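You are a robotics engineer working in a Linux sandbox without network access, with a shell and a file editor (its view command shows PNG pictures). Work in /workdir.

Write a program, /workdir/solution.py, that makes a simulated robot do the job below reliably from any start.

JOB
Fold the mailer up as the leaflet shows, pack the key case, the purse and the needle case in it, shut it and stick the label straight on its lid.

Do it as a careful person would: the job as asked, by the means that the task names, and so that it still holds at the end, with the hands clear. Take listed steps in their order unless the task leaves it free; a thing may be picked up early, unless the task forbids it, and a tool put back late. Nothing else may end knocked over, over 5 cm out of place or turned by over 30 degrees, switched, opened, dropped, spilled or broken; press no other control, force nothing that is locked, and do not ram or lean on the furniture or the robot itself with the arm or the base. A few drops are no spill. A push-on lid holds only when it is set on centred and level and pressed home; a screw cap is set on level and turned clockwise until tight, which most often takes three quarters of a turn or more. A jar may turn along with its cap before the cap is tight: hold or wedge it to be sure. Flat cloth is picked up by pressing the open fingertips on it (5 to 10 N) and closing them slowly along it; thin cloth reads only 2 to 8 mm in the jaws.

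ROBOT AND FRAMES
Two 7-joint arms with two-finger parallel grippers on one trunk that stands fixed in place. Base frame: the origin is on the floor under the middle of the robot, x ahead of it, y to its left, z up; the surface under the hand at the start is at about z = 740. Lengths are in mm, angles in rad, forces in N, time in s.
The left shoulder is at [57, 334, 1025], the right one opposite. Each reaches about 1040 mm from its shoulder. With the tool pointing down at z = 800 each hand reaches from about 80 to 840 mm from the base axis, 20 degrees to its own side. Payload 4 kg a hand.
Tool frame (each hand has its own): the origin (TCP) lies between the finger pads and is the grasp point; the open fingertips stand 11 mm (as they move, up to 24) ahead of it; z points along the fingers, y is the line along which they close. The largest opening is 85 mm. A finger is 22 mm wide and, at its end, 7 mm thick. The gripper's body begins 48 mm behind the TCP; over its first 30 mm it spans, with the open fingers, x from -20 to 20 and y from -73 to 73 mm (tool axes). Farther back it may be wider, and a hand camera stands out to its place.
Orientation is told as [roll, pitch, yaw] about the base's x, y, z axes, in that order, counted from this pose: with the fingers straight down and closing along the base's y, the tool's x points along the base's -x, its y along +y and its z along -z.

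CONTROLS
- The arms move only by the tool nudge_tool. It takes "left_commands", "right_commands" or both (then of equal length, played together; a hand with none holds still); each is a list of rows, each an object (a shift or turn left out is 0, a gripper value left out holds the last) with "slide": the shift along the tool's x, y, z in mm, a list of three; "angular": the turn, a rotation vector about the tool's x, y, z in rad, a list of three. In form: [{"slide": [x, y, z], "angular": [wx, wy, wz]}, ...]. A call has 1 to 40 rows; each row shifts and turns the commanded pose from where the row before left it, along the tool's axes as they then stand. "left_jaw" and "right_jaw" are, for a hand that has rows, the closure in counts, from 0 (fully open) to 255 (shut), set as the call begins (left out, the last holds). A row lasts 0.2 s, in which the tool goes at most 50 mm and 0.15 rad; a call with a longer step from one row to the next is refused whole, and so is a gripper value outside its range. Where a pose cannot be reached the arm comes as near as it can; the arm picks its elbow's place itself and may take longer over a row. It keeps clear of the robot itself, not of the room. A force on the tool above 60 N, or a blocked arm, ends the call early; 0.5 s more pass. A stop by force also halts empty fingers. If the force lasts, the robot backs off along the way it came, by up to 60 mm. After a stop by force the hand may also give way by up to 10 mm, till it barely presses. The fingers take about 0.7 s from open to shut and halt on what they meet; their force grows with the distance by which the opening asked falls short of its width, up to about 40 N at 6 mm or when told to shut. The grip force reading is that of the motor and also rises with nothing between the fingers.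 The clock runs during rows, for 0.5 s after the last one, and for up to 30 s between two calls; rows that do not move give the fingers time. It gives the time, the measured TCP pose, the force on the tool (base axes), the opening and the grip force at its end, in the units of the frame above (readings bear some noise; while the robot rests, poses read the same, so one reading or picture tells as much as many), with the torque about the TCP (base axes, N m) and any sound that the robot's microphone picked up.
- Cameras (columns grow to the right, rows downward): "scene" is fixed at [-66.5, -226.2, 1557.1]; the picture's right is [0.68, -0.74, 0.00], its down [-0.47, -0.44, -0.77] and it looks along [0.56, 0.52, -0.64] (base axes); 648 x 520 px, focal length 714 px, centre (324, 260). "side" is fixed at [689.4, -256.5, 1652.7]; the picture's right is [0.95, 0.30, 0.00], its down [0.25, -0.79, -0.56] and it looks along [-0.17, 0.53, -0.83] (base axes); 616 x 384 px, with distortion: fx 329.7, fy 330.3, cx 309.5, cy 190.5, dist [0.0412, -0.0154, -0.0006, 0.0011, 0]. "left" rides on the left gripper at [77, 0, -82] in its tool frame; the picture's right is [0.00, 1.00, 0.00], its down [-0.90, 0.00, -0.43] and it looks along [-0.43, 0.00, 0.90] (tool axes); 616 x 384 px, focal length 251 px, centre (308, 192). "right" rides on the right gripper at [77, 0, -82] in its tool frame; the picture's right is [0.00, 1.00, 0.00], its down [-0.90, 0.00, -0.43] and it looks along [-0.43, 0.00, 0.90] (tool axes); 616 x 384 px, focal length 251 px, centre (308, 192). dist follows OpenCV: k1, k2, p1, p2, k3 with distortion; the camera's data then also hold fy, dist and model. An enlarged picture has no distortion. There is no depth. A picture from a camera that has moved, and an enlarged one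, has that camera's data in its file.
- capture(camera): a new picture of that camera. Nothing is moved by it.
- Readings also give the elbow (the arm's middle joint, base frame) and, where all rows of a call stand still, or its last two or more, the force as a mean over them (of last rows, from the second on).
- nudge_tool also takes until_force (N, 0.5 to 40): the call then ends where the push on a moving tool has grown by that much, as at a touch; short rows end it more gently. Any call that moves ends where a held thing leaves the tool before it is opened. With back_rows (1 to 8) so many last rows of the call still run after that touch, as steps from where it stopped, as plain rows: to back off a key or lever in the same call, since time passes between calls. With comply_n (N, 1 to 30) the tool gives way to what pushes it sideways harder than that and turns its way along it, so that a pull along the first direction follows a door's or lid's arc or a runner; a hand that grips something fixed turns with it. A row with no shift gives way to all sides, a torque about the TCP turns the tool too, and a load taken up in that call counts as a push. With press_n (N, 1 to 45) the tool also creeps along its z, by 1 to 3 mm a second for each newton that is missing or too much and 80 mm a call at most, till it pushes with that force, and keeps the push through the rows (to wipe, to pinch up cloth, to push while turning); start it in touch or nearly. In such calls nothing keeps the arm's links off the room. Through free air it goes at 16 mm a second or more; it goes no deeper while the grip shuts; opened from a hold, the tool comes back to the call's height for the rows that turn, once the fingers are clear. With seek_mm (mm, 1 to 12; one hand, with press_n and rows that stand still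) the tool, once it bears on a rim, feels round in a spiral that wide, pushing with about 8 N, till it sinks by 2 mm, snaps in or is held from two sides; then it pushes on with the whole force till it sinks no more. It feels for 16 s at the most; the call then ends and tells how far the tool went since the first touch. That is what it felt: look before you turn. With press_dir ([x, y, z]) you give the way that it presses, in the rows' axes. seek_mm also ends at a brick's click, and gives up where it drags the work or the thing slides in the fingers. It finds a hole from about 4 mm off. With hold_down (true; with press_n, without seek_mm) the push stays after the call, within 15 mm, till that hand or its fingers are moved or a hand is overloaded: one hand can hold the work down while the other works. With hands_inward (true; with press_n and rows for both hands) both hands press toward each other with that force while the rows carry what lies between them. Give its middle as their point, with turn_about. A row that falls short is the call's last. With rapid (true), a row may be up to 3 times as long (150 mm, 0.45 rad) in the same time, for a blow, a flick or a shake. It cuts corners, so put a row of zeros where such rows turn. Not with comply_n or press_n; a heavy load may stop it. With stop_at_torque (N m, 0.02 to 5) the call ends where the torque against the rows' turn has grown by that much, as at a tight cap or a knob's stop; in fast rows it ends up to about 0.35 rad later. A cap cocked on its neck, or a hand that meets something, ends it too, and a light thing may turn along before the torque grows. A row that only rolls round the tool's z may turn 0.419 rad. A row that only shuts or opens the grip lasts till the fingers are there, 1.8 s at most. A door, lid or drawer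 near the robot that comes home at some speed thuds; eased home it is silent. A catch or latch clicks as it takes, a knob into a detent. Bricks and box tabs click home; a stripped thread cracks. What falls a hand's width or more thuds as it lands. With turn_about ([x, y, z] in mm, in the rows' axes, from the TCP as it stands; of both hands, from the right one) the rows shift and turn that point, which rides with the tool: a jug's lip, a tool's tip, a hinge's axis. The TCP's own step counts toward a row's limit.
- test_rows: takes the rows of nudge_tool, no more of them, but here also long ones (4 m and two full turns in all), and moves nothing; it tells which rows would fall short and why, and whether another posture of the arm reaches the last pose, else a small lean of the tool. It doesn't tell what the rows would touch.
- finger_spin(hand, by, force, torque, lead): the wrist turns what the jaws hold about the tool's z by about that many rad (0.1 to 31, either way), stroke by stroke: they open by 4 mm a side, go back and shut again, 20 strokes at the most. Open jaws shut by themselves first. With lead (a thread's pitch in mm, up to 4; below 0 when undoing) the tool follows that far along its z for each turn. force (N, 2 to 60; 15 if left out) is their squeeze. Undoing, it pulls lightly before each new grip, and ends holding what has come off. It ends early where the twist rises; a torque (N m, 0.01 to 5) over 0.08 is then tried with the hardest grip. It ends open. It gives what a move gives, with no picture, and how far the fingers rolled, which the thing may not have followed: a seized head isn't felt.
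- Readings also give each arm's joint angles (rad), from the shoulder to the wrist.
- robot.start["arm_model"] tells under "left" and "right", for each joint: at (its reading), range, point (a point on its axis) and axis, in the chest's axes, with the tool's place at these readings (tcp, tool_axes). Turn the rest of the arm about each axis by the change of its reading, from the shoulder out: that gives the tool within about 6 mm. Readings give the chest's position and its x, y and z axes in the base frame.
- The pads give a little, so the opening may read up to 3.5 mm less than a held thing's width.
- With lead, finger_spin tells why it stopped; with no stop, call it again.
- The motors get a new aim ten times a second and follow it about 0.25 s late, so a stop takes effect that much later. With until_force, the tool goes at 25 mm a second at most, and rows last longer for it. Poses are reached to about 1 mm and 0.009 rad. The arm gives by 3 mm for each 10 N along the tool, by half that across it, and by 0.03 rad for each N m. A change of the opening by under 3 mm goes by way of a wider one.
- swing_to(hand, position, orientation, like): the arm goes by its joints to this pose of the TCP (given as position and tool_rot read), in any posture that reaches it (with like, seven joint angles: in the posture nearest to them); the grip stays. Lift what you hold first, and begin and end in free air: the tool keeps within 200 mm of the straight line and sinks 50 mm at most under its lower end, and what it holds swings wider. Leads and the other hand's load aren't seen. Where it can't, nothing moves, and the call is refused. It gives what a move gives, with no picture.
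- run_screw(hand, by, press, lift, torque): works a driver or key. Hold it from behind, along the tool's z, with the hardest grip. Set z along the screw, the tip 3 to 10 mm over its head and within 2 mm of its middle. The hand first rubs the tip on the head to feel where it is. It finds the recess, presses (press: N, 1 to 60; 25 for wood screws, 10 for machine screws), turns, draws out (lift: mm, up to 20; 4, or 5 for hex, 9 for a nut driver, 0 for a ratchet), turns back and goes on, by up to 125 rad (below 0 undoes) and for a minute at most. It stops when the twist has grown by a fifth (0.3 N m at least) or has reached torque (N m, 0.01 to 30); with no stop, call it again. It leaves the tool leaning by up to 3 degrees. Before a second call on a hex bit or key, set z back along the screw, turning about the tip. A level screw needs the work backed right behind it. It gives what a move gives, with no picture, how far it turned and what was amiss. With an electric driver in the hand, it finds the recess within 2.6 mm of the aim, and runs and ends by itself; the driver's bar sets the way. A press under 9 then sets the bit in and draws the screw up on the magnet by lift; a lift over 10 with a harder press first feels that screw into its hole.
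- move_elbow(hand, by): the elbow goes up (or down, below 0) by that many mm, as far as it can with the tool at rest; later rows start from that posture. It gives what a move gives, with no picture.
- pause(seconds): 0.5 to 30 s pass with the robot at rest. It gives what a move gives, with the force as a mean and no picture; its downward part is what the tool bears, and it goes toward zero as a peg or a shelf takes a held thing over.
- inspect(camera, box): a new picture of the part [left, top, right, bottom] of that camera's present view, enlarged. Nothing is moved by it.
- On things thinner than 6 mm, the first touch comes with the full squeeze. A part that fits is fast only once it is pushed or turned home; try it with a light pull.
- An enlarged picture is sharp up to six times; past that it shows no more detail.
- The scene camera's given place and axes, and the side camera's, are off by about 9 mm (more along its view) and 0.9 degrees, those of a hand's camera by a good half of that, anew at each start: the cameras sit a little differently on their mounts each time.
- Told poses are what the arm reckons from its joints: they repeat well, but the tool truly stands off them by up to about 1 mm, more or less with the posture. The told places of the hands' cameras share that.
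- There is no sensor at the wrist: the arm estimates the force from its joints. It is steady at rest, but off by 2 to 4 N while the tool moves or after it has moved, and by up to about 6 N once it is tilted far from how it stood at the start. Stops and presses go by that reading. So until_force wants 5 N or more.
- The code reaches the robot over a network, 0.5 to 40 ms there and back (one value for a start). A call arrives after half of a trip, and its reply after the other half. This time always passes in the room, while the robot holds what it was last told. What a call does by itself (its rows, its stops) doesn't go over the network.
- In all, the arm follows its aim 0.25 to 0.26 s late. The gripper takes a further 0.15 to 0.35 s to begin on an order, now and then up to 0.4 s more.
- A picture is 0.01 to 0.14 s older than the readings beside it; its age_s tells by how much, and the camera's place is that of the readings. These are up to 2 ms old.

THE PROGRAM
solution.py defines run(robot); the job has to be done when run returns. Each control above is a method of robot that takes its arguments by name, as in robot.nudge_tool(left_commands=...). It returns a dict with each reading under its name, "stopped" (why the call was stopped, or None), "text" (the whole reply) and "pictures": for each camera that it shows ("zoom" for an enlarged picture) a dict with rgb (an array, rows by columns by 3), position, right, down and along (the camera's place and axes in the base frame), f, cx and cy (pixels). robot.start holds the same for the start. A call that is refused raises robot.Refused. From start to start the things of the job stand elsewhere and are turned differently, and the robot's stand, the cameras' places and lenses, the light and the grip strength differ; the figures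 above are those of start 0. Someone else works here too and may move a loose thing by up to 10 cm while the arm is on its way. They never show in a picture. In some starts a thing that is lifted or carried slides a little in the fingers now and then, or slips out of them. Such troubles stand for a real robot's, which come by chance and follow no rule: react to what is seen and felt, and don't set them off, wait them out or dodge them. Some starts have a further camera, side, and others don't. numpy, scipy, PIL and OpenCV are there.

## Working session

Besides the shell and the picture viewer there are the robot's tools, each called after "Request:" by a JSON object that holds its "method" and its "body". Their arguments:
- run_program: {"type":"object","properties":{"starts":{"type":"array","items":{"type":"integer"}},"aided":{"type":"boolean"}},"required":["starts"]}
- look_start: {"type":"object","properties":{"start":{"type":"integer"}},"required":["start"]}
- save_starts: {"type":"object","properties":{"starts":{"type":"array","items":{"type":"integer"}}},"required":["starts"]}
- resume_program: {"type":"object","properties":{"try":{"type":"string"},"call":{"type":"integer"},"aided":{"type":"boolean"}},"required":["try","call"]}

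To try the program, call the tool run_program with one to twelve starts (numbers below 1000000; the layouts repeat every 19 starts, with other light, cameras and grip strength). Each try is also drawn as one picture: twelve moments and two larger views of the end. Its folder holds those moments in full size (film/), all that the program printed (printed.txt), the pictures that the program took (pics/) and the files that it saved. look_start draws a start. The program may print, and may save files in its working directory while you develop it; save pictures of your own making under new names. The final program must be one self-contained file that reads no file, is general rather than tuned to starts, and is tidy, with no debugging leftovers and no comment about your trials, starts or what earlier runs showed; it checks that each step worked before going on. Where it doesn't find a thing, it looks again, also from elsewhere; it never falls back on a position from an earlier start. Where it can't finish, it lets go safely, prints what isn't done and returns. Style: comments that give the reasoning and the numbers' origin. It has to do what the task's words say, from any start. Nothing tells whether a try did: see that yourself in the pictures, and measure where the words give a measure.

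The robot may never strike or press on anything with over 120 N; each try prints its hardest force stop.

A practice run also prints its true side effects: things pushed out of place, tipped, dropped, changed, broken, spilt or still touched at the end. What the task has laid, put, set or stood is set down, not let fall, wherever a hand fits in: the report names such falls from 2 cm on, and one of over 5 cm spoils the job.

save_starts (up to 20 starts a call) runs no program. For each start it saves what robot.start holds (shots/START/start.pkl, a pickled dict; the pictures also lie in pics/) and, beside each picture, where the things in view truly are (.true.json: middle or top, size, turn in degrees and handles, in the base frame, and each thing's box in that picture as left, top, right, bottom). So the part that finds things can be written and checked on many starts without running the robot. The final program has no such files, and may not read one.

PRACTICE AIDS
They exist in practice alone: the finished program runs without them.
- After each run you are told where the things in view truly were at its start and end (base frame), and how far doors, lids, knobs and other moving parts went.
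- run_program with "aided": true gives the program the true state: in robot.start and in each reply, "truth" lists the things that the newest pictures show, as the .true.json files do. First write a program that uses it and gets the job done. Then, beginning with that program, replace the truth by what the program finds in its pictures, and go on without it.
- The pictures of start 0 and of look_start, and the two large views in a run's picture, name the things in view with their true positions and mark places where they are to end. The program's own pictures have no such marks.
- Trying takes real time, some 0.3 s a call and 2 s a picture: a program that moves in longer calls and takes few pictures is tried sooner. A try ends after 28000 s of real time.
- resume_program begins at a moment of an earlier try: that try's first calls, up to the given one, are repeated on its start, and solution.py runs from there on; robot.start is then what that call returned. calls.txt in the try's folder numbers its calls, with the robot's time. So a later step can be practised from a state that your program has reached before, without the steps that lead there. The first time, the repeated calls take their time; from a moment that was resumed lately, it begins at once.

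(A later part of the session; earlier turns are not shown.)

View /workdir/tmp/m.png

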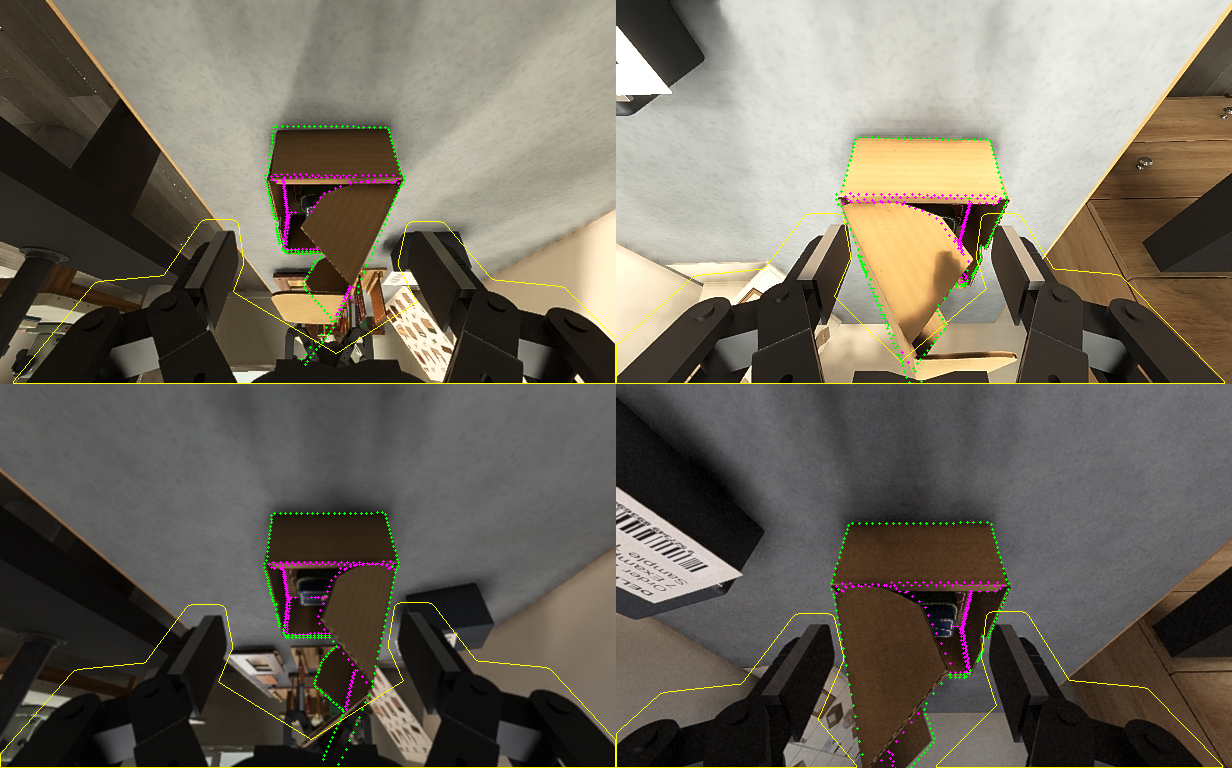

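```bash
cd /workdir && wc -l src/* && cat src/a_motion.py src/b_model.py
```

```text
  308 src/a_motion.py
  164 src/b_model.py
  374 src/c_vision.py
  118 src/d_poses.py
  150 src/e_plan.py
  743 src/f_job.py
 1857 total
import contextlib
import itertools
import re

import cv2
import numpy as np
from scipy.spatial.transform import Rotation

HANDS = ('left', 'right')
SIDE = {'left': -1, 'right': 1}
SHOULDER = {'left': np.array([60., 327, 1025]), 'right': np.array([60., -327, 1025])}
TABLE = 740.0
TIP = 24.0            # the shut fingertips stand this far ahead of the TCP
WRIST = 331.0         # and this far ahead of the wrist
CARD = 3.0            # thickness of the board; its creases lie at half of that


class Failed(Exception):
    """A step that could not be done."""


def attempts(failure, count=3):
    """Counts the tries of a step; a loop over them that is never left early fails."""
    yield from range(count)
    raise Failed(failure)


def sind(a):
    return np.sin(np.radians(a))


def cosd(a):
    return np.cos(np.radians(a))


def vec(*a):
    return np.array(a, float)


def unit(v):
    return np.asarray(v, float) / np.linalg.norm(v)


def dot(a, b):
    return (a * b).sum(-1)


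def wrap(a, period=360.0):
    return (a + period / 2) % period - period / 2


def turn(rotvec):
    return cv2.Rodrigues(np.asarray(rotvec, float))[0]


def turn_z(a):
    return turn([0, 0, np.radians(a)])


# A pose is six numbers: where the shut fingertips are (x, y, z), how many degrees the hand
# leans from upright toward x and toward y, and the bearing of the tool's x (the camera's side).
# Poses are blended number by number, so the wrist always turns the way that is meant.

def axes_of(pose):
    return turn(np.radians([-pose[4], pose[3], 0])) @ turn_z(pose[5]) @ np.diag([1., -1, -1])


def tcp_of(pose):
    return pose[:3] - TIP * axes_of(pose)[:, 2]


def pose_from(tcp, axes, near_spin):
    up = -axes[:, 2]
    lean = up[:2] / max(np.hypot(*up[:2]), 1e-9) * np.degrees(np.arccos(np.clip(up[2], -1, 1)))
    x = turn(np.radians([lean[1], -lean[0], 0])) @ axes[:, 0]
    spin = near_spin + wrap(np.degrees(np.arctan2(x[1], x[0])) - near_spin)
    return np.r_[tcp + TIP * axes[:, 2], lean, spin]


def wrist_of(pose):
    return pose[:3] - WRIST * axes_of(pose)[:, 2]


def stretch(hand, pose):
    """How far the wrist is from the shoulder. The elbow allows 240 to 734 mm."""
    return np.linalg.norm(wrist_of(pose) - SHOULDER[hand])


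def excess(value, limit, scale):
    """A cost that is 0 up to the limit, and 1 at `scale` beyond it."""
    return (np.maximum(0.0, value - limit) / scale) ** 2


def stretch_cost(distance):
    return excess(np.abs(distance - 487), 232, 5)      # keeps 15 mm from the elbow's limits


def strain(hand, *poses):
    return sum(stretch_cost(stretch(hand, pose)) for pose in poses)


def shortening(opening):
    """How much farther back the fingertips stand than when shut: 13 mm when wide open."""
    return 13 * (opening / 85) ** 2.2


def raised(pose, dz):
    return pose + vec(0, 0, dz, 0, 0, 0)


def swung(pose, pivot, degrees):
    """The pose turned about a point by a rotation vector."""
    rotation = turn(np.radians(degrees))
    return pose_from(pivot + rotation @ (tcp_of(pose) - pivot), rotation @ axes_of(pose), pose[5])


# Corners of the shut fingers' end, from the tip, in tool axes: the pads and their backing.
TIP_CORNERS = np.array([[sx * x, sy * y, z] for x, y, z in ((11, 6.3, 0), (7, 12.5, -6.5))
                        for sx in (-1, 1) for sy in (-1, 1)])


def touching(point, normal, hold, pads_only=False):
    """The pose in which the fingers' foremost corner along `normal` lies at `point`.

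    `hold` is (lean, lean, spin). Across the normal, level, the fingers stay centred on the point.
    """
    corners = (TIP_CORNERS[:4] if pads_only else TIP_CORNERS) @ axes_of(np.r_[0, 0, 0, hold]).T
    depth = corners @ unit(normal)
    weight = np.exp((depth - depth.max()) / 0.5)
    offset = weight @ corners / weight.sum()
    offset += unit(normal) * (depth.max() - offset @ unit(normal))
    across = np.cross(normal, [0, 0, 1])
    if np.linalg.norm(across) > 1e-3:
        offset -= unit(across) * (offset @ unit(across))
    else:
        offset[:2] = 0
    return np.r_[point - offset, hold]


class Arms:
    """Both arms: turns lists of poses into the rows of nudge_tool."""

    def __init__(self, robot):
        self.robot = robot
        self.reading = robot.start
        self.heard = []
        self.ahead = {}      # what is left of the last move
        self.elbow_out = dict.fromkeys(HANDS, 0)
        self.aim = {hand: self.pose(hand, 90.0) for hand in HANDS}

    def note(self, reply):
        if 'left_position' in reply:
            self.reading = reply
        self.heard += re.findall(r'[^\n]*(?:click|thud|crack|sound)[^\n]*', reply['text'])
        return reply

    def pose(self, hand, near_spin=None):
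        axes = Rotation.from_euler('xyz', self.reading[hand + '_tool_rot']).as_matrix() @ np.diag([-1., 1, -1])
        return pose_from(np.array(self.reading[hand + '_position'], float), axes,
                         self.aim[hand][5] if near_spin is None else near_spin)

    def force(self, hand):
        return np.array(self.reading[hand + '_contact_force'], float)

    def width(self, hand):
        return self.reading[hand + '_grip_width']

    def rows(self, paths, speed, spin_rate):
        """Rows for hands that pass their n-th poses together, and the pose that each row heads for."""
        at = {hand: self.aim[hand] for hand in paths}
        rows, legs = {hand: [] for hand in paths}, []
        for leg in range(max(map(len, paths.values()))):
            goal = {hand: path[min(leg, len(path) - 1)] for hand, path in paths.items()}
            seconds = 0.0
            for hand in paths:
                change = np.abs(goal[hand] - at[hand])
                # A row turns 0.15 rad at most (43 degrees a second), a pure roll 0.419 rad.
                rate = spin_rate or (115.0 if change[:5].max() < 1e-6 else 42.0)
                seconds = max(seconds, np.linalg.norm(tcp_of(goal[hand]) - tcp_of(at[hand])) / speed,
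                              (np.hypot(*change[3:5]) + change[5]) / rate)
            count = max(1, int(np.ceil(seconds / 0.2 - 1e-6)))     # a row lasts 0.2 s
            for hand in paths:
                steps = np.linspace(at[hand], goal[hand], count + 1)
                for a, b in zip(steps, steps[1:]):
                    axes = axes_of(a)
                    rows[hand].append({'slide': (axes.T @ (tcp_of(b) - tcp_of(a))).tolist(),
                                       'angular': Rotation.from_matrix(axes.T @ axes_of(b)).as_rotvec().tolist()})
            at, legs = goal, legs + [leg] * count
        return rows, legs

    def reaches(self, hand, path):
        """Whether the arm gets to the end of the path."""
        rows = self.rows({hand: path}, speed=400, spin_rate=100)[0][hand]
        short = re.search(r'fall short: ([^(]*)', self.robot.test_rows(**{hand + '_commands': rows})['text'])
        return not short or str(len(rows)) not in re.findall(r'\d+', short[1])

    def play(self, paths, speed, spin_rate, wait, free, options):
        """Sends the rows, 40 to a call; gives why they were stopped, or None, and the poses not yet passed.

        The elbow drifts by nearly half of what the hand turns, and furniture stands beside it,
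        so a free move is cut after each 50 degrees to set it right.
        """
        rows, legs = self.rows(paths, speed, spin_rate)
        turned = np.cumsum([max(np.linalg.norm(row['angular']) for row in pair) for pair in zip(*rows.values())])
        pieces = int(np.degrees(turned[-1]) / 50) + 1 if free else 1
        cuts = sorted({*range(0, len(legs) + wait, 40), len(legs) + wait,
                       *np.searchsorted(turned, turned[-1] * np.arange(1, pieces) / pieces).tolist()})
        for first, last in zip(cuts, cuts[1:]):
            for hand in paths if free and first else ():
                self.lift_elbow(hand, inward=200)
            reply = self.note(self.robot.nudge_tool(**options, **{
                hand + '_commands': (steps + [{'slide': [0, 0, 0]}] * wait)[first:last] for hand, steps in rows.items()}))
            short = re.search(r'.*short by.*', reply['text'])
            stopped = reply['stopped'] or (short and short[0])
            if stopped:
                row = re.search(r'row (\d+)', stopped)
                leg = legs[min(first + int(row[1]), len(legs)) - 1] if row else legs[-1]
                return stopped, {hand: path[min(leg, len(path) - 1):] for hand, path in paths.items()}
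        return None, {hand: path[-1:] for hand, path in paths.items()}

    def move(self, paths, speed=200.0, spin_rate=None, jaws=None, wait=0, loaded=False, **options):
        """Moves hands along {hand: [poses]}; jaws is {hand: opening in mm}.

        The arm is soft, so under load (`loaded`) the aim, not the reading, is where the next
        move starts from. Returns why the move was stopped, or None.
        """
        for hand, opening in (jaws or {}).items():      # a count is 0.336 mm
            options[hand + '_jaw'] = int(np.clip(round((85.3 - opening) / 0.336), 0, 255)) if opening else 255
        self.ahead = {hand: [np.asarray(p, float) for p in path] for hand, path in paths.items()}
        nearest = np.inf
        for _ in range(40):
            count = max(map(len, self.ahead.values()))
            stopped, self.ahead = self.play(self.ahead, speed, spin_rate, wait, not loaded, options)
            miss = 0.0
            for hand, path in self.ahead.items():
                now = self.pose(hand, path[0][5])
                off = np.linalg.norm((now - path[0]) * (1, 1, 1, 2, 2, 2))
                self.aim[hand] = now if stopped or 'press_n' in options or (off > 2 and not loaded) else path[0]
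                miss = max(miss, off)
            if stopped and 'short by' in stopped:
                # The arm keeps heading for a pose while it gets nearer to it; within 25 mm that will do.
                if miss < nearest - 3 or max(map(len, self.ahead.values())) < count:
                    nearest = miss
                elif miss > 25:
                    return stopped
                elif count == 1:
                    return None
                else:
                    self.ahead, nearest = {hand: path[1:] or path for hand, path in self.ahead.items()}, np.inf
            elif stopped and 'left the tool' in stopped:      # card that lay against both fingers counts as held
                wait //= 2
            else:
                break
        return stopped

    def go(self, paths, **options):
        """A move that has to get through."""
        stopped = self.move(paths, **options)
        if stopped:
            raise Failed('a move was stopped: ' + stopped[:90])

    def wait(self, seconds):
        self.note(self.robot.pause(seconds=seconds))

    def lift_elbow(self, hand, inward=70):
        """The elbow drifts sideways as the wrist turns and stays there, where it may bar the other arm.

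        This takes it back up, or down to the angle in `elbow_out` once it has drifted out.
        """
        line = unit(wrist_of(self.pose(hand)) - SHOULDER[hand])
        outward = SIDE[hand] * unit(np.cross(line, [0, 0, 1]))
        upward = SIDE[hand] * np.cross(outward, line)
        out, up = np.array([outward, upward]) @ (self.reading[hand + '_elbow'] - SHOULDER[hand])
        if self.elbow_out[hand] and out > 30:
            by = (np.hypot(out, up) * cosd(self.elbow_out[hand]) - up) * upward[2]
        else:
            by = 0 if -inward < out < 70 else 300
        if abs(by) > 25:
            self.note(self.robot.move_elbow(hand=hand, by=float(by)))

    def unflip(self, hand):
        """A wrist that has gone through its straight position soon meets a joint's limit; this turns it back.

        It is done high up, with the hand nearly along the forearm, where the swing hardly moves it.
        """
        joints, here, s = self.reading[hand + '_joint angles'], self.aim[hand], SIDE[hand]
        if joints[5] > 0 and abs(joints[4]) < 1.5:
            return
        bearing = {'left': 20, 'right': 35}[hand]
        ahead = vec(cosd(bearing), sind(bearing))
        high = np.r_[SHOULDER[hand][:2] + 630 * ahead, TABLE + 445, -55 * ahead, bearing]
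        over = raised(here, max(0, TABLE + 300 - here[2]))
        self.move({hand: [over, np.r_[high[:5], here[5]]]}, speed=240)
        for attempt in attempts(f'the {hand} wrist could not be turned back', 6):      # the search for a way may fail
            spin = bearing + (0, 30, -30)[attempt % 3]
            goal = np.r_[raised(high, 15 * attempt)[:5], spin]
            angles = Rotation.from_matrix(axes_of(goal) @ np.diag([-1., 1, -1])).as_euler('xyz')
            with contextlib.suppress(self.robot.Refused):
                self.note(self.robot.swing_to(hand=hand, position=tcp_of(goal).tolist(), orientation=angles.tolist(),
                                              like=[s * float(np.radians(bearing)), 0.2, 0, 1.6, 0, 0.4, 0]))
                break
        self.aim[hand] = self.pose(hand, spin)
        self.go({hand: [np.r_[over[:5], spin]]}, speed=240)

    def press(self, hand, newtons, direction=(0, 0, -1), path=None, wait=3, **options):
        way = axes_of(self.aim[hand]).T @ unit(direction)
        return self.move({hand: path or [self.aim[hand]]}, wait=wait, press_n=newtons,
                         press_dir=way.tolist(), **options)


# ---------------------------------------------------------------------------- the things

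def rectangle(u0, u1, v0, v1):
    return [(u0, v0), (u1, v0), (u1, v1), (u0, v1)]


# Length, width and height of the things to pack, the longest first.
ITEMS = {'key case': (95, 48, 17), 'purse': (76, 52, 18), 'needle case': (70, 40, 16)}
# The label lies on top of its feeder and juts out by 23 mm. Outlines are from the label's middle.
LABEL, LABEL_HEIGHT = rectangle(-46, 46, -46, 46), 75.0
FEEDER, FEEDER_ROOM = rectangle(-60, 60, -23, 96), rectangle(-80, 80, -60, 116)


def item_outline(name, margin=0):
    u, v = vec(*ITEMS[name][:2]) / 2 + margin
    return rectangle(-u, u, -v, v)


def both_sides(points):
    return points + [(-u, v) for u, v in points[::-1]]


# The blank, measured flat: u to the right and v toward the lid, from the middle of the bottom.
# Each panel: the panel it hangs on, a point of its crease, the way it points, its outline.
PANELS = {
    'bottom': (None, None, None, both_sides([(98.2, -61.4), (98.2, 61.4)])),
    'front': ('bottom', (0, -61.4), (0, -1), both_sides(
        [(0.1, -119.5), (7.8, -122.7), (11, -130.5), (95, -130.5), (95, -61.4)])),
    'back': ('bottom', (0, 61.4), (0, 1), both_sides([(95, 61.4), (95, 130.2)])),
    'lid': ('back', (0, 130.2), (0, 1), both_sides([(87, 130.2), (87, 249.6)])),
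    'flap': ('lid', (0, 249.6), (0, 1), both_sides(
        [(82.5, 249.6), (82.5, 289), (79.5, 300), (71.5, 308.5), (60, 311.5)])),
}
EAR = [(95, 65), (148.5, 65), (152.5, 69), (152.5, 113.5), (127.5, 127), (95, 128.3)]
SIDE_PANELS = {
    'outer': ('bottom', 98.2, [(98.2, -63.5), (167.3, -63.5), (167.3, 63.5), (98.2, 63.5)]),
    'top': ('outer', 167.3, [(167.3, -59.5), (174.1, -59.5), (174.1, 59.5), (167.3, 59.5)]),
    'inner': ('top', 174.1, [(174.1, -59.5), (242, -56.5), (242, -44), (245, -44), (245, -22), (242, -22),
                             (242, 22), (245, 22), (245, 44), (242, 44), (242, 56.5), (174.1, 59.5)]),
    'front ear': ('front', 95, [(u, -v) for u, v in EAR[::-1]]),
    'back ear': ('back', 95, EAR),
    'wing': ('lid', 87, [(87, 132), (103, 136), (125, 151), (140, 167), (149, 184), (149, 224), (87, 246)]),
}
OTHER = {'left': 'right', 'right': 'left'}
END = {'front': -1, 'back': 1}
PANELS.update({
    f'{side} {name}': (parent if parent in PANELS else f'{side} {parent}', (s * crease, 0), (s, 0),
                       [(s * u, v) for u, v in outline][::s])
    for side, s in SIDE.items() for name, (parent, crease, outline) in SIDE_PANELS.items()})
BLANK = [panel[3] for panel in PANELS.values()]


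def panel_frames(angles):
    """For each panel, the turn and shift that take its flat outline to its folded place."""
    frames = {'bottom': (np.eye(3), vec(0, 0, CARD / 2))}
    for name, (parent, point, way, _) in PANELS.items():
        if parent:
            fold = turn(np.radians(angles.get(name, 0.0)) * vec(way[1], -way[0], 0))
            axes, shift = frames[parent]
            point = vec(*point, 0)
            frames[name] = axes @ fold, shift + axes @ (point - fold @ point)
    return frames


def along_outline(outline, spacing):
    """Points along an anticlockwise outline, and the outward direction at each."""
    corners = np.array([(u, v, 0) for u, v in outline], float)
    points, outward = [], []
    for a, b in zip(corners, np.roll(corners, -1, 0)):
        count = int(round(np.linalg.norm(b - a) / spacing))
        points += [a + (b - a) * (i + 0.5) / count for i in range(count)]
        outward += [np.cross(unit(b - a), [0, 0, 1])] * count
    return np.array(points), np.array(outward)


def flat_map():
    """The number of the panel at each mm of the flat blank, -1 beside it; the middle is at 320, 320."""
    numbers = np.full((640, 640), -1, np.int16)
    for k, outline in enumerate(BLANK):
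        cv2.fillPoly(numbers, [np.int32((np.array(outline) + 320) * 16)], k, shift=4)
    return numbers


FLAT_MAP = flat_map()
RIMS = [along_outline(outline, 6) for outline in BLANK]
RIM_PANEL = np.concatenate([np.full(len(points), k) for k, (points, _) in enumerate(RIMS)])
RIM_POINTS, RIM_OUTWARD = (np.vstack(part) for part in zip(*RIMS))


class Place:
    """A level frame: a point and a turn about the upright, in degrees."""

    def __init__(self, x, y, yaw, z=TABLE):
        self.centre, self.yaw = vec(x, y, z), float(yaw)

    def way(self, direction):
        return np.asarray(direction, float) @ turn_z(self.yaw).T

    def point(self, points):
        return self.centre + self.way(points)

    def local(self, points):
        return (points - self.centre) @ turn_z(self.yaw)

    def out(self, pose):
        """A pose in this frame, given in the robot's."""
        pose = np.asarray(pose, float)
        return np.r_[self.point(pose[:3]), self.way([*pose[3:5], 0])[:2], pose[5] + self.yaw]

    def into(self, pose):
        return np.r_[self.local(pose[:3]), (vec(*pose[3:5], 0) @ turn_z(self.yaw))[:2], pose[5] - self.yaw]


class Mailer(Place):
    """Where the mailer is believed to lie and how far each crease is folded, in degrees."""

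    def __init__(self, x, y, yaw):
        super().__init__(x, y, yaw)
        self.angles = {name: 0.0 for name in PANELS if name != 'bottom'}

    def changed(self, x=0, y=0, yaw=0, **angles):
        other = Mailer(self.centre[0] + x, self.centre[1] + y, self.yaw + yaw)
        other.angles = {**self.angles, **angles}
        return other

    def frames(self):
        axes, shifts = (np.array(part) for part in zip(*panel_frames(self.angles).values()))
        return turn_z(self.yaw) @ axes, self.point(shifts)

    def rim(self):
        """Points along the panels' edges and creases, in the robot's frame."""
        axes, shifts = self.frames()
        return np.einsum('nij,nj->ni', axes[RIM_PANEL], RIM_POINTS) + shifts[RIM_PANEL]

    def first_met(self, eye, points):
        """The number of the first panel on the sight line through each point, -1 for none."""
        nearest, met = np.full(len(points), np.inf), np.full(len(points), -1)
        for k, (axes, shift) in enumerate(zip(*self.frames())):
            start, rays = (eye - shift) @ axes, (points - eye) @ axes
            reach = -start[2] / np.where(rays[:, 2] == 0, 1e-9, rays[:, 2])
            u, v = np.clip(start[:2] + reach[:, None] * rays[:, :2] + 320.5, 0, 639).astype(int).T
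            hit = (reach > 0) & (reach < nearest) & (FLAT_MAP[v, u] == k)
            nearest[hit], met[hit] = reach[hit], k
        return met

    def seen_edges(self, eye):
        """The rim points that show as edges from `eye`.

        Gives their numbers, the shift from the middle of the board to its outline, the
        direction across each edge, and whether more card lies behind it.
        """
        axes, points = self.frames()[0], self.rim()
        normal, outward = axes[RIM_PANEL, :, 2], np.einsum('nij,nj->ni', axes[RIM_PANEL], RIM_OUTWARD)
        across = np.cross(points - eye, np.cross(normal, outward))
        size = np.linalg.norm(across, axis=1)
        across *= (np.where(dot(across, outward) < 0, -1, 1) / size)[:, None]
        distance = np.linalg.norm(points - eye, axis=1)
        behind = self.first_met(eye, points + across * (2.5 + 0.01 * distance)[:, None])
        alike = (behind >= 0) & (np.abs(dot(axes[behind, :, 2], normal)) > cosd(20))
        shown = (self.first_met(eye, points - 2 * outward) == RIM_PANEL) & ~alike & (size > 0.4 * distance)
        shift = normal * (np.sign(dot(normal, across)) * CARD / 2)[:, None]
        return np.flatnonzero(shown), shift[shown], across[shown], behind[shown] >= 0
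```

```bash
cd /workdir && cat src/c_vision.py
```

```text
# ---------------------------------------------------------------------------- seeing

# A hand's camera in tool axes: its place, and its right, down and viewing directions as columns.
CAMERA_AT, CAMERA_AXES = vec(77, 0, -82), np.array([[0, -0.903, -0.43], [1, 0, 0], [0, -0.43, 0.903]])
CELL = 4.0            # maps of the table have cells of this size; rows go with y, columns with x
GRID = np.stack(np.meshgrid(np.arange(120, 1080, CELL), np.arange(-480, 960, CELL)), -1)


def ramp(value, low, high):
    return np.clip((value - low) / (high - low), 0, 1)


def disc(radius):
    return cv2.getStructuringElement(cv2.MORPH_ELLIPSE, (2 * radius + 1,) * 2)


class Camera:
    """What has been learnt about a hand camera: how it sits on its mount, and the table's colour in it."""

    def __init__(self):
        self.mount = np.zeros(6)      # shift in mm and turn in degrees, in its own axes
        self.table = None


class View:
    """A picture. Colours are logarithms less the table's, which cancels the cast and most shading."""

    def __init__(self, picture, camera, opening):
        self.camera, self.f, self.middle = camera, picture['f'], vec(picture['cx'], picture['cy']) - 0.5
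        self.told = vec(*picture['position']), np.array([picture[k] for k in ('right', 'down', 'along')], float).T
        red, green, blue = np.moveaxis(np.log(picture['rgb'].astype(np.float32) + 8), -1, 0)
        # A bright camera clips the card's red; on card, red lies as far above green as green above blue.
        red = np.where(picture['rgb'][..., 0] > 248, np.maximum(red, 2 * green - blue), red)
        colours = np.dstack([np.minimum(np.minimum(red, green), blue), red - blue, green - (red + blue) / 2])
        colours = cv2.GaussianBlur(colours, (0, 0), 0.7)
        self.shown = self.beside_fingers(colours.shape[:2], opening)
        if camera.table is None:
            # Table and card fill most of the work area, and the table is the cooler of the two.
            area = (np.abs(GRID - (600, 300)) < (200, 330)).all(-1) & (self.from_above(self.shown, 0) > 0.99)
            sample = self.from_above(colours, 0)[area]
            camera.table = np.median(sample[sample[:, 1] < np.percentile(sample[:, 1], 45)], 0)
        self.colours = colours - camera.table
        self.light, self.warm, self.green = np.moveaxis(self.colours, -1, 0)

    def beside_fingers(self, shape, opening):
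        """1 where the camera's own fingers and their links are not in the picture."""
        shown, y, z = np.ones(shape, np.uint8), opening / 2, TIP - shortening(opening)
        for s in (-1, 1):
            for half, outline in ((11, [(y, z), (y + 13, z), (y + 13, z - 45), (y, z - 45)]),
                                  (15, [(y, z - 38), (y + 30, z - 42), (66, -62), (66, -80), (0, -80), (0, -52)])):
                corners = np.array([(x, s * a, b) for x in (-half, half) for a, b in outline])
                local = (corners - CAMERA_AT) @ CAMERA_AXES
                pixels = self.pixels(self.told[0] + local @ self.told[1].T)
                cv2.fillConvexPoly(shown, cv2.convexHull(np.int32(pixels)), 0)
        return np.float32(cv2.erode(shown, disc(6 if self.camera.mount.any() else 16)))

    def eye(self):
        return self.told[0] + self.told[1] @ self.camera.mount[:3]

    def pixels(self, points):
        local = (points - self.eye()) @ (self.told[1] @ turn(np.radians(self.camera.mount[3:])))
        return self.middle + self.f * local[..., :2] / np.maximum(local[..., 2:], 1e-3)

    def sample(self, image, pixels):
        return cv2.remap(np.float32(image), np.float32(np.clip(pixels, -1e4, 1e4)), None, cv2.INTER_LINEAR)

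    def from_above(self, image, height, grid=GRID):
        """The image laid out on a level plane so high over the table."""
        return self.sample(image, self.pixels(np.dstack([grid, np.full(grid.shape[:2], TABLE + height)])))

    def across(self, points, across, reach):
        """Colours on short lines across edges, a pixel apart, with the lines' directions in the picture."""
        at = self.pixels(points)
        normal = self.pixels(points + across) - at
        normal /= np.linalg.norm(normal, axis=1, keepdims=True) + 1e-9
        lines = at[:, None] + np.arange(-reach, reach + 1)[:, None] * normal[:, None]
        return self.sample(self.colours, lines), self.sample(self.shown, lines) > 0.99, normal


def is_card(colours):
    # Card is 0.55 warmer than the table; red leather is as warm, but lacks 0.3 of green.
    return ramp(colours[..., 1], 0.18, 0.38) * ramp(colours[..., 2], -0.2, -0.1)


def is_item(name, colours):
    """1 on the red key case, the green purse or the blue needle case: half way from the table's colour to its."""
    warm, green = colours[..., 1], colours[..., 2]
    return {'key case': np.minimum(ramp(-green, 0.06, 0.18), ramp(warm, 0.2, 0.4)),
            'purse': ramp(green, 0.1, 0.22),
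            'needle case': ramp(-warm, 0.16, 0.32)}[name]


def mosaic(views, measure, height, grid=GRID):
    """A measure as a map, and where any view shows it. Steep views count most: they see no side walls."""
    total = count = 0.0
    for view in views:
        eye = view.eye()
        weight = np.cos(np.arctan2(np.linalg.norm(grid - eye[:2], axis=-1), eye[2] - TABLE - height)) ** 8
        total = total + weight * view.from_above(measure(view.colours) * view.shown, height, grid)
        count = count + weight * view.from_above(view.shown, height, grid)
    return total / np.maximum(count, 1e-9), count > 0


def stamp(outlines, yaw, radius, cell=CELL):
    """Outlines, turned by yaw, filled on a square whose middle is their origin."""
    half = int(radius / cell)
    image = np.zeros((2 * half + 1,) * 2, np.uint8)
    for outline in outlines:
        cv2.fillPoly(image, [np.int32((np.array(outline) @ turn_z(yaw)[:2, :2].T / cell + half) * 16)], 1, shift=4)
    return image


def best_match(image, pattern, yaws, height=0.0, grid=GRID):
    """The place where pattern(yaw) fits the map best, and how well."""
    best = -np.inf, None
    for yaw in yaws:
        scores = cv2.filter2D(np.float32(image), -1, np.float32(pattern(yaw)), borderType=cv2.BORDER_CONSTANT)
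        row, column = np.unravel_index(scores.argmax(), scores.shape)
        if scores[row, column] > best[0]:
            best = scores[row, column], Place(*grid[row, column], yaw, TABLE + height)
    return best


def against_ring(inside, width):
    """A pattern that gives the mean inside a shape less the mean on a ring round it."""
    ring = cv2.dilate(inside, disc(width)) - inside
    return inside / inside.sum() - ring / ring.sum()


def strongest(response):
    """For each line, the offset of its strongest response, to a part of a pixel, and that response."""
    reach = response.shape[1] // 2
    rows = np.arange(len(response))
    best = 1 + (response - 0.15 * (np.arange(-reach, reach + 1) / reach) ** 2)[:, 1:-1].argmax(1)
    before, peak, after = (response[rows, best + k] for k in (-1, 0, 1))
    part = np.clip((after - before) / np.maximum(2 * (2 * peak - before - after), 1e-3), -0.5, 0.5)
    return best - reach + part, peak


def settle(numbers, spread, apply, project, match, reaches):
    """Adjusts a model's numbers till its edges lie on those in the pictures (robust least squares).

    apply(numbers) sets the model, project() gives its points' pixels, and match(reach) gives for the
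    points in sight their numbers, their edges' normals, how far off the real edges lie, and weights.
    """
    first, spread = np.array(numbers, float), np.asarray(spread, float)
    numbers = first.copy()
    for reach in reaches:
        apply(numbers)
        index, normal, miss, weight = match(reach)
        base, slopes = project()[index], []
        for step in 0.01 * np.eye(len(numbers)):
            apply(numbers + step)
            slopes.append(dot(project()[index] - base, normal) / 0.01)
        slopes, change = np.array(slopes), np.zeros(len(numbers))
        for scale in np.geomspace(reach / 2, 0.7, 6):
            weighted = slopes * weight / (1 + ((change @ slopes - miss) / scale) ** 2) ** 2
            change = np.linalg.solve(weighted @ slopes.T + np.diag(spread ** -2.0),
                                     weighted @ miss + (first - numbers) / spread ** 2)
        numbers += change
    apply(numbers)


def card_edges(mailer, view, reach):
    """How well an edge of card shows at each offset across each of the mailer's edges in sight."""
    index, shift, across, on_card = mailer.seen_edges(view.eye())
    colours, shown, normal = view.across(mailer.rim()[index] + shift, across, reach + 2)
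    inside, outside = (colours[:, :-4] + colours[:, 1:-3]) / 2, (colours[:, 3:-1] + colours[:, 4:]) / 2
    shown = shown[:, :-4] & shown[:, 4:]
    light, warm, _ = np.moveaxis(inside - outside, -1, 0)
    step = np.maximum(warm / 0.45, np.where(on_card[:, None], np.abs(light) / 0.35 * is_card(outside), light / 0.9))
    return index, normal, np.tanh(np.maximum(step, 0)) * is_card(colours[:, :-4]) * shown, colours, shown, on_card


def fit_mailer(mailer, views, loose, cameras=(), reaches=(8, 5, 3, 2)):
    """Fits the mailer to the pictures. `loose` is {'place' or a crease: how far off it may be}."""
    creases = [name for name in loose if name != 'place']

    def apply(numbers):
        mailer.centre[:2], mailer.yaw = numbers[:2], numbers[2]
        mailer.angles.update(zip(creases, numbers[3:]))
        for camera, mount in zip(cameras, numbers[3 + len(creases):].reshape(-1, 6)):
            camera.mount = mount.copy()

    def match(reach):
        parts = []
        for k, view in enumerate(views):
            index, normal, response, _, _, on_card = card_edges(mailer, view, reach + 1)
            miss, strength = strongest(response)
            parts.append((index + k * len(RIM_PANEL), normal, miss, ramp(strength, 0.25, 0.6) * np.where(on_card, 0.3, 1)))
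        return [np.concatenate(part) for part in zip(*parts)]

    place = loose.get('place', 0.01)
    # The mounts are told to be off by about 5 mm and half a degree.
    settle(np.r_[mailer.centre[:2], mailer.yaw, [mailer.angles[name] for name in creases],
                 np.ravel([camera.mount for camera in cameras])],
           [place, place, place / 2] + [loose[name] for name in creases] + [3, 3, 6, 0.4, 0.4, 0.4] * len(cameras),
           apply, lambda: np.vstack([view.pixels(mailer.rim()) for view in views]), match, reaches)


def agreement(mailer, views, reach=2):
    """A score for each edge in sight: for the model where it shows, against it where it is missing or table is there."""
    scores = []
    for view in views:
        _, _, response, colours, shown, on_card = card_edges(mailer, view, reach)
        inside = colours[:, 0]
        missing = is_card(inside) * np.where(on_card, 0.3, 0.5)
        table = (1 - ramp(inside[:, 1], 0.1, 0.25)) * ramp(inside[:, 0], -1.2, -0.8)
        scores.append((response.max(1) - missing - table)[shown.all(1)])
    return np.concatenate(scores)


def fit_best(mailer, views, starts, loose, reach=4):
    """Fits the mailer as it is believed to be, and from the three `starts`, mailers like it, that agree best."""
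    starts = [mailer] + starts
    scores = np.array([np.inf] + [agreement(start, views, reach).sum() for start in starts[1:]])
    rims, fits = np.array([start.rim()[::10] for start in starts]), []
    for _ in range(4):
        k = scores.argmax()
        scores[np.linalg.norm(rims - rims[k], axis=2).max(1) < 8] = -np.inf      # these would end in the same fit
        fits.append(starts[k].changed())
        fit_mailer(fits[-1], views, loose, reaches=(2 * reach, 5, 3, 2))
    vars(mailer).update(vars(max(fits, key=lambda fit: agreement(fit, views).sum())))


def fit_crease(mailer, views, name, low, high, loose):
    """Finds how far a crease is folded, anywhere from low to high, while the `loose` parts give a little."""
    fit_best(mailer, views, [mailer.changed(**{name: angle}) for angle in np.arange(low, high + 1, 2.0)], {**loose, name: 4})
    return mailer.angles[name]


def fit_shifted(mailer, views, loose):
    """Finds the mailer where it may have slid by 21 mm and turned by 12 degrees; failing that, by 100 and 32.

    A right fit scores 0.2 to 0.5 an edge, a wrong one 0.1 or less.
    """
    def near(count, step, turn_step, turns):
        return [mailer.changed(step * x, step * y, turn_step * yaw) for yaw in range(-turns, turns + 1)
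                for x, y in itertools.product(range(-count, count + 1), repeat=2)]
    fit_best(mailer, views, near(3, 7, 4, 3), loose)
    if agreement(mailer, views).sum() < 0.12 * len(agreement(mailer, views)):
        fit_best(mailer, views, near(6, 16, 8, 4), {**loose, 'place': 10}, reach=9)
        fit_best(mailer, views, near(2, 7, 4, 2), loose)


def fit_lid(mailer, views):
    """Finds how far the lid is down and the flap folded, and whether the wings have sprung out (to 55 degrees)."""
    loose = {'place': 3, 'lid': 4, 'flap': 4}
    fit_shifted(mailer, views, loose)
    states = [(lid, 87.0) for lid in range(24, 93, 4)] + [(lid, 55.0) for lid in range(8, 27, 4)]
    fit_best(mailer, views, [mailer.changed(lid=lid, flap=flap, **{'left wing': wing, 'right wing': wing})
                             for lid, wing in states for flap in range(10, 91, 6)], loose)


def find_blank(views):
    """The flat blank, wherever it lies in the views, or None."""
    card, seen = mosaic(views, is_card, CARD)
    score, place = best_match((card - 0.5) * seen, lambda yaw: against_ring(stamp(BLANK, yaw, 350), 5),
                              range(-180, 180, 3))
    if score < 0.45:
        return None
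    mailer = Mailer(*place.centre[:2], place.yaw)
    fit_mailer(mailer, views, {'place': 20})
    return mailer


def find_item(name, views, grid=GRID, level=0.0):
    """Where an item lies, so high over the table, or None: the patch of its colour that has its size."""
    cell = grid[0, 1, 0] - grid[0, 0, 0]
    colour, _ = mosaic(views, lambda colours: is_item(name, colours), level + ITEMS[name][2], grid)
    colour = cv2.morphologyEx(colour, cv2.MORPH_CLOSE, disc(int(6 / cell)))      # bridges stitching and zip
    pattern = lambda yaw: against_ring(stamp([item_outline(name)], yaw, 75, cell), int(np.ceil(9 / cell)))
    score, place = best_match(colour, pattern, range(-90, 90, 10), 0, grid)
    score, place = best_match(colour, pattern, place.yaw + np.arange(-8, 9, 2), 0, grid)
    return place if score > 0.4 else None


def find_label(views, grid=GRID):
    """The label on its feeder, or None: a white square with the dark feeder behind and beside it."""
    cell = grid[0, 1, 0] - grid[0, 0, 0]
    # Both are colourless; wood and card, over 0.3 warmer than the table, count as neither.
    light, _ = mosaic(views, lambda colours: np.clip(colours[..., 0], -0.5, 0.4) * (1 - ramp(colours[..., 1], 0.2, 0.35)),
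                      LABEL_HEIGHT, grid)
    light = cv2.morphologyEx(light, cv2.MORPH_CLOSE, disc(int(5 / cell)))      # wipes out the print

    def pattern(yaw):
        label = stamp([LABEL], yaw, 120, cell)
        whole = stamp([FEEDER, LABEL], yaw, 120, cell)
        feeder, ring = whole - label, cv2.dilate(whole, disc(int(12 / cell))) - whole
        return (against_ring(label, int(12 / cell)) + ring / ring.sum() - feeder / feeder.sum()) / 2
    # The label juts out toward the robot, or no hand could take it.
    _, place = best_match(light, pattern, range(-144, -35, 6), LABEL_HEIGHT, grid)
    return place if fit_label(place, [min(views, key=lambda view: np.linalg.norm(view.eye() - place.centre))]) > 0.4 else None


def fit_label(place, views, loose=10.0, slack=0.01, droop=0.0):
    """Fits the label's outline to the pictures; gives the share of its edge that shows there.

    `loose` is how far off its place may be, `slack` its height; a held one hangs by about `droop` degrees.
    """
    rim, outward = along_outline(LABEL, 3)
    shape = np.zeros(2)      # its slope, and how much larger white paper looks than it is

    def apply(numbers):
        place.centre, place.yaw, shape[:] = numbers[:3].copy(), numbers[3], numbers[4:]

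    def outline():
        return place.point((rim + shape[1] * outward) @ turn([np.radians(shape[0]), 0, 0]))

    def match(reach):
        parts = []
        for k, view in enumerate(views):
            colours, shown, normal = view.across(outline(), place.way(outward), reach + 2)
            # Paper is brighter than all round it. Undoing the logarithm keeps blur from shifting the edge.
            light = np.exp(colours[..., 0])
            step = (light[:, :-2] - light[:, 2:]) / light.max(1, keepdims=True) * shown[:, :-2] * shown[:, 2:]
            miss, strength = strongest(step * 2.5)
            parts.append((np.arange(len(rim)) + k * len(rim), normal, miss, ramp(strength, 0.1, 0.3)))
        return [np.concatenate(part) for part in zip(*parts)]

    settle(np.r_[place.centre, place.yaw, droop, 0], [loose, loose, slack, loose, 0.01 + droop / 6, 1], apply,
           lambda: np.vstack([view.pixels(outline()) for view in views]), match, (10, 6, 3, 2))
    _, _, miss, weight = match(3)
    return np.mean(weight * (np.abs(miss) < 1.5))


def bare_table(view):
    """1 where the picture shows the bare table: large, smooth patches of its colour."""
    soft = cv2.GaussianBlur(view.colours, (0, 0), 1.0)
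    slope = np.hypot(*np.gradient(soft, axis=(0, 1))).max(-1)
    even = (slope < 0.03) & (np.abs(soft[..., 1]) < 0.18) & (np.abs(soft[..., 2]) < 0.07) & (soft[..., 0] > -1)
    even &= soft[..., 0] + view.camera.table[0] < np.log(248 + 8)      # not white paper that dazzles the camera
    count, patches = cv2.connectedComponents(np.uint8(even & (view.shown > 0)), connectivity=4)
    size = np.bincount(patches.ravel(), minlength=count)
    light, warm = (np.bincount(patches.ravel(), part.ravel(), count) / np.maximum(size, 1)
                   for part in (view.light, view.warm))
    good = (size > 1500) & (np.abs(light) < 0.4) & (warm < 0.08)
    good[0] = False
    return cv2.dilate(cv2.morphologyEx(np.uint8(good[patches]), cv2.MORPH_CLOSE, disc(2)), disc(2))


def obstacles(views, mailer, items, label):
    """The cells taken by things that stay where they are, and the x of the table's near edge.

    A cell is free if some camera saw the table, the blank or an item there.
    """
    votes = np.sum([view.from_above(bare_table(view), 0) for view in views], 0)
    # The floor may pass for the table in one view, but only at the edge do all of them begin to see it.
    share = votes[np.abs(GRID[:, 0, 1] - 300) < 450].mean(0)
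    edge = GRID[0, np.argmax(share[4:] - share[:-4]), 0] + 4
    free = votes > 0.5
    loose = covered(mailer, BLANK)
    for name, item in items.items():
        loose |= covered(item, [item_outline(name, 15)])
    free |= cv2.dilate(np.uint8(loose), disc(3)) > 0
    free |= GRID[..., 0] < edge + 16      # the table's edging and the air before it
    blocked = cv2.morphologyEx(np.uint8(~free), cv2.MORPH_OPEN, disc(3)) > 0      # slivers are shadows
    return blocked & ~covered(label, [FEEDER_ROOM]), edge


def covered(place, outlines):
    """The cells of the map under outlines given in a place's frame."""
    cells = np.zeros(GRID.shape[:2], np.uint8)
    for outline in outlines:
        corners = place.point([(u, v, 0) for u, v in outline])[:, :2]
        cv2.fillPoly(cells, [np.int32((corners - GRID[0, 0]) / CELL * 16)], 1, shift=4)
    return cells > 0


def grid_round(point, radius, cell):
    steps = np.arange(-radius, radius, cell)
    return np.stack(np.meshgrid(point[0] + steps, point[1] + steps), -1)
```

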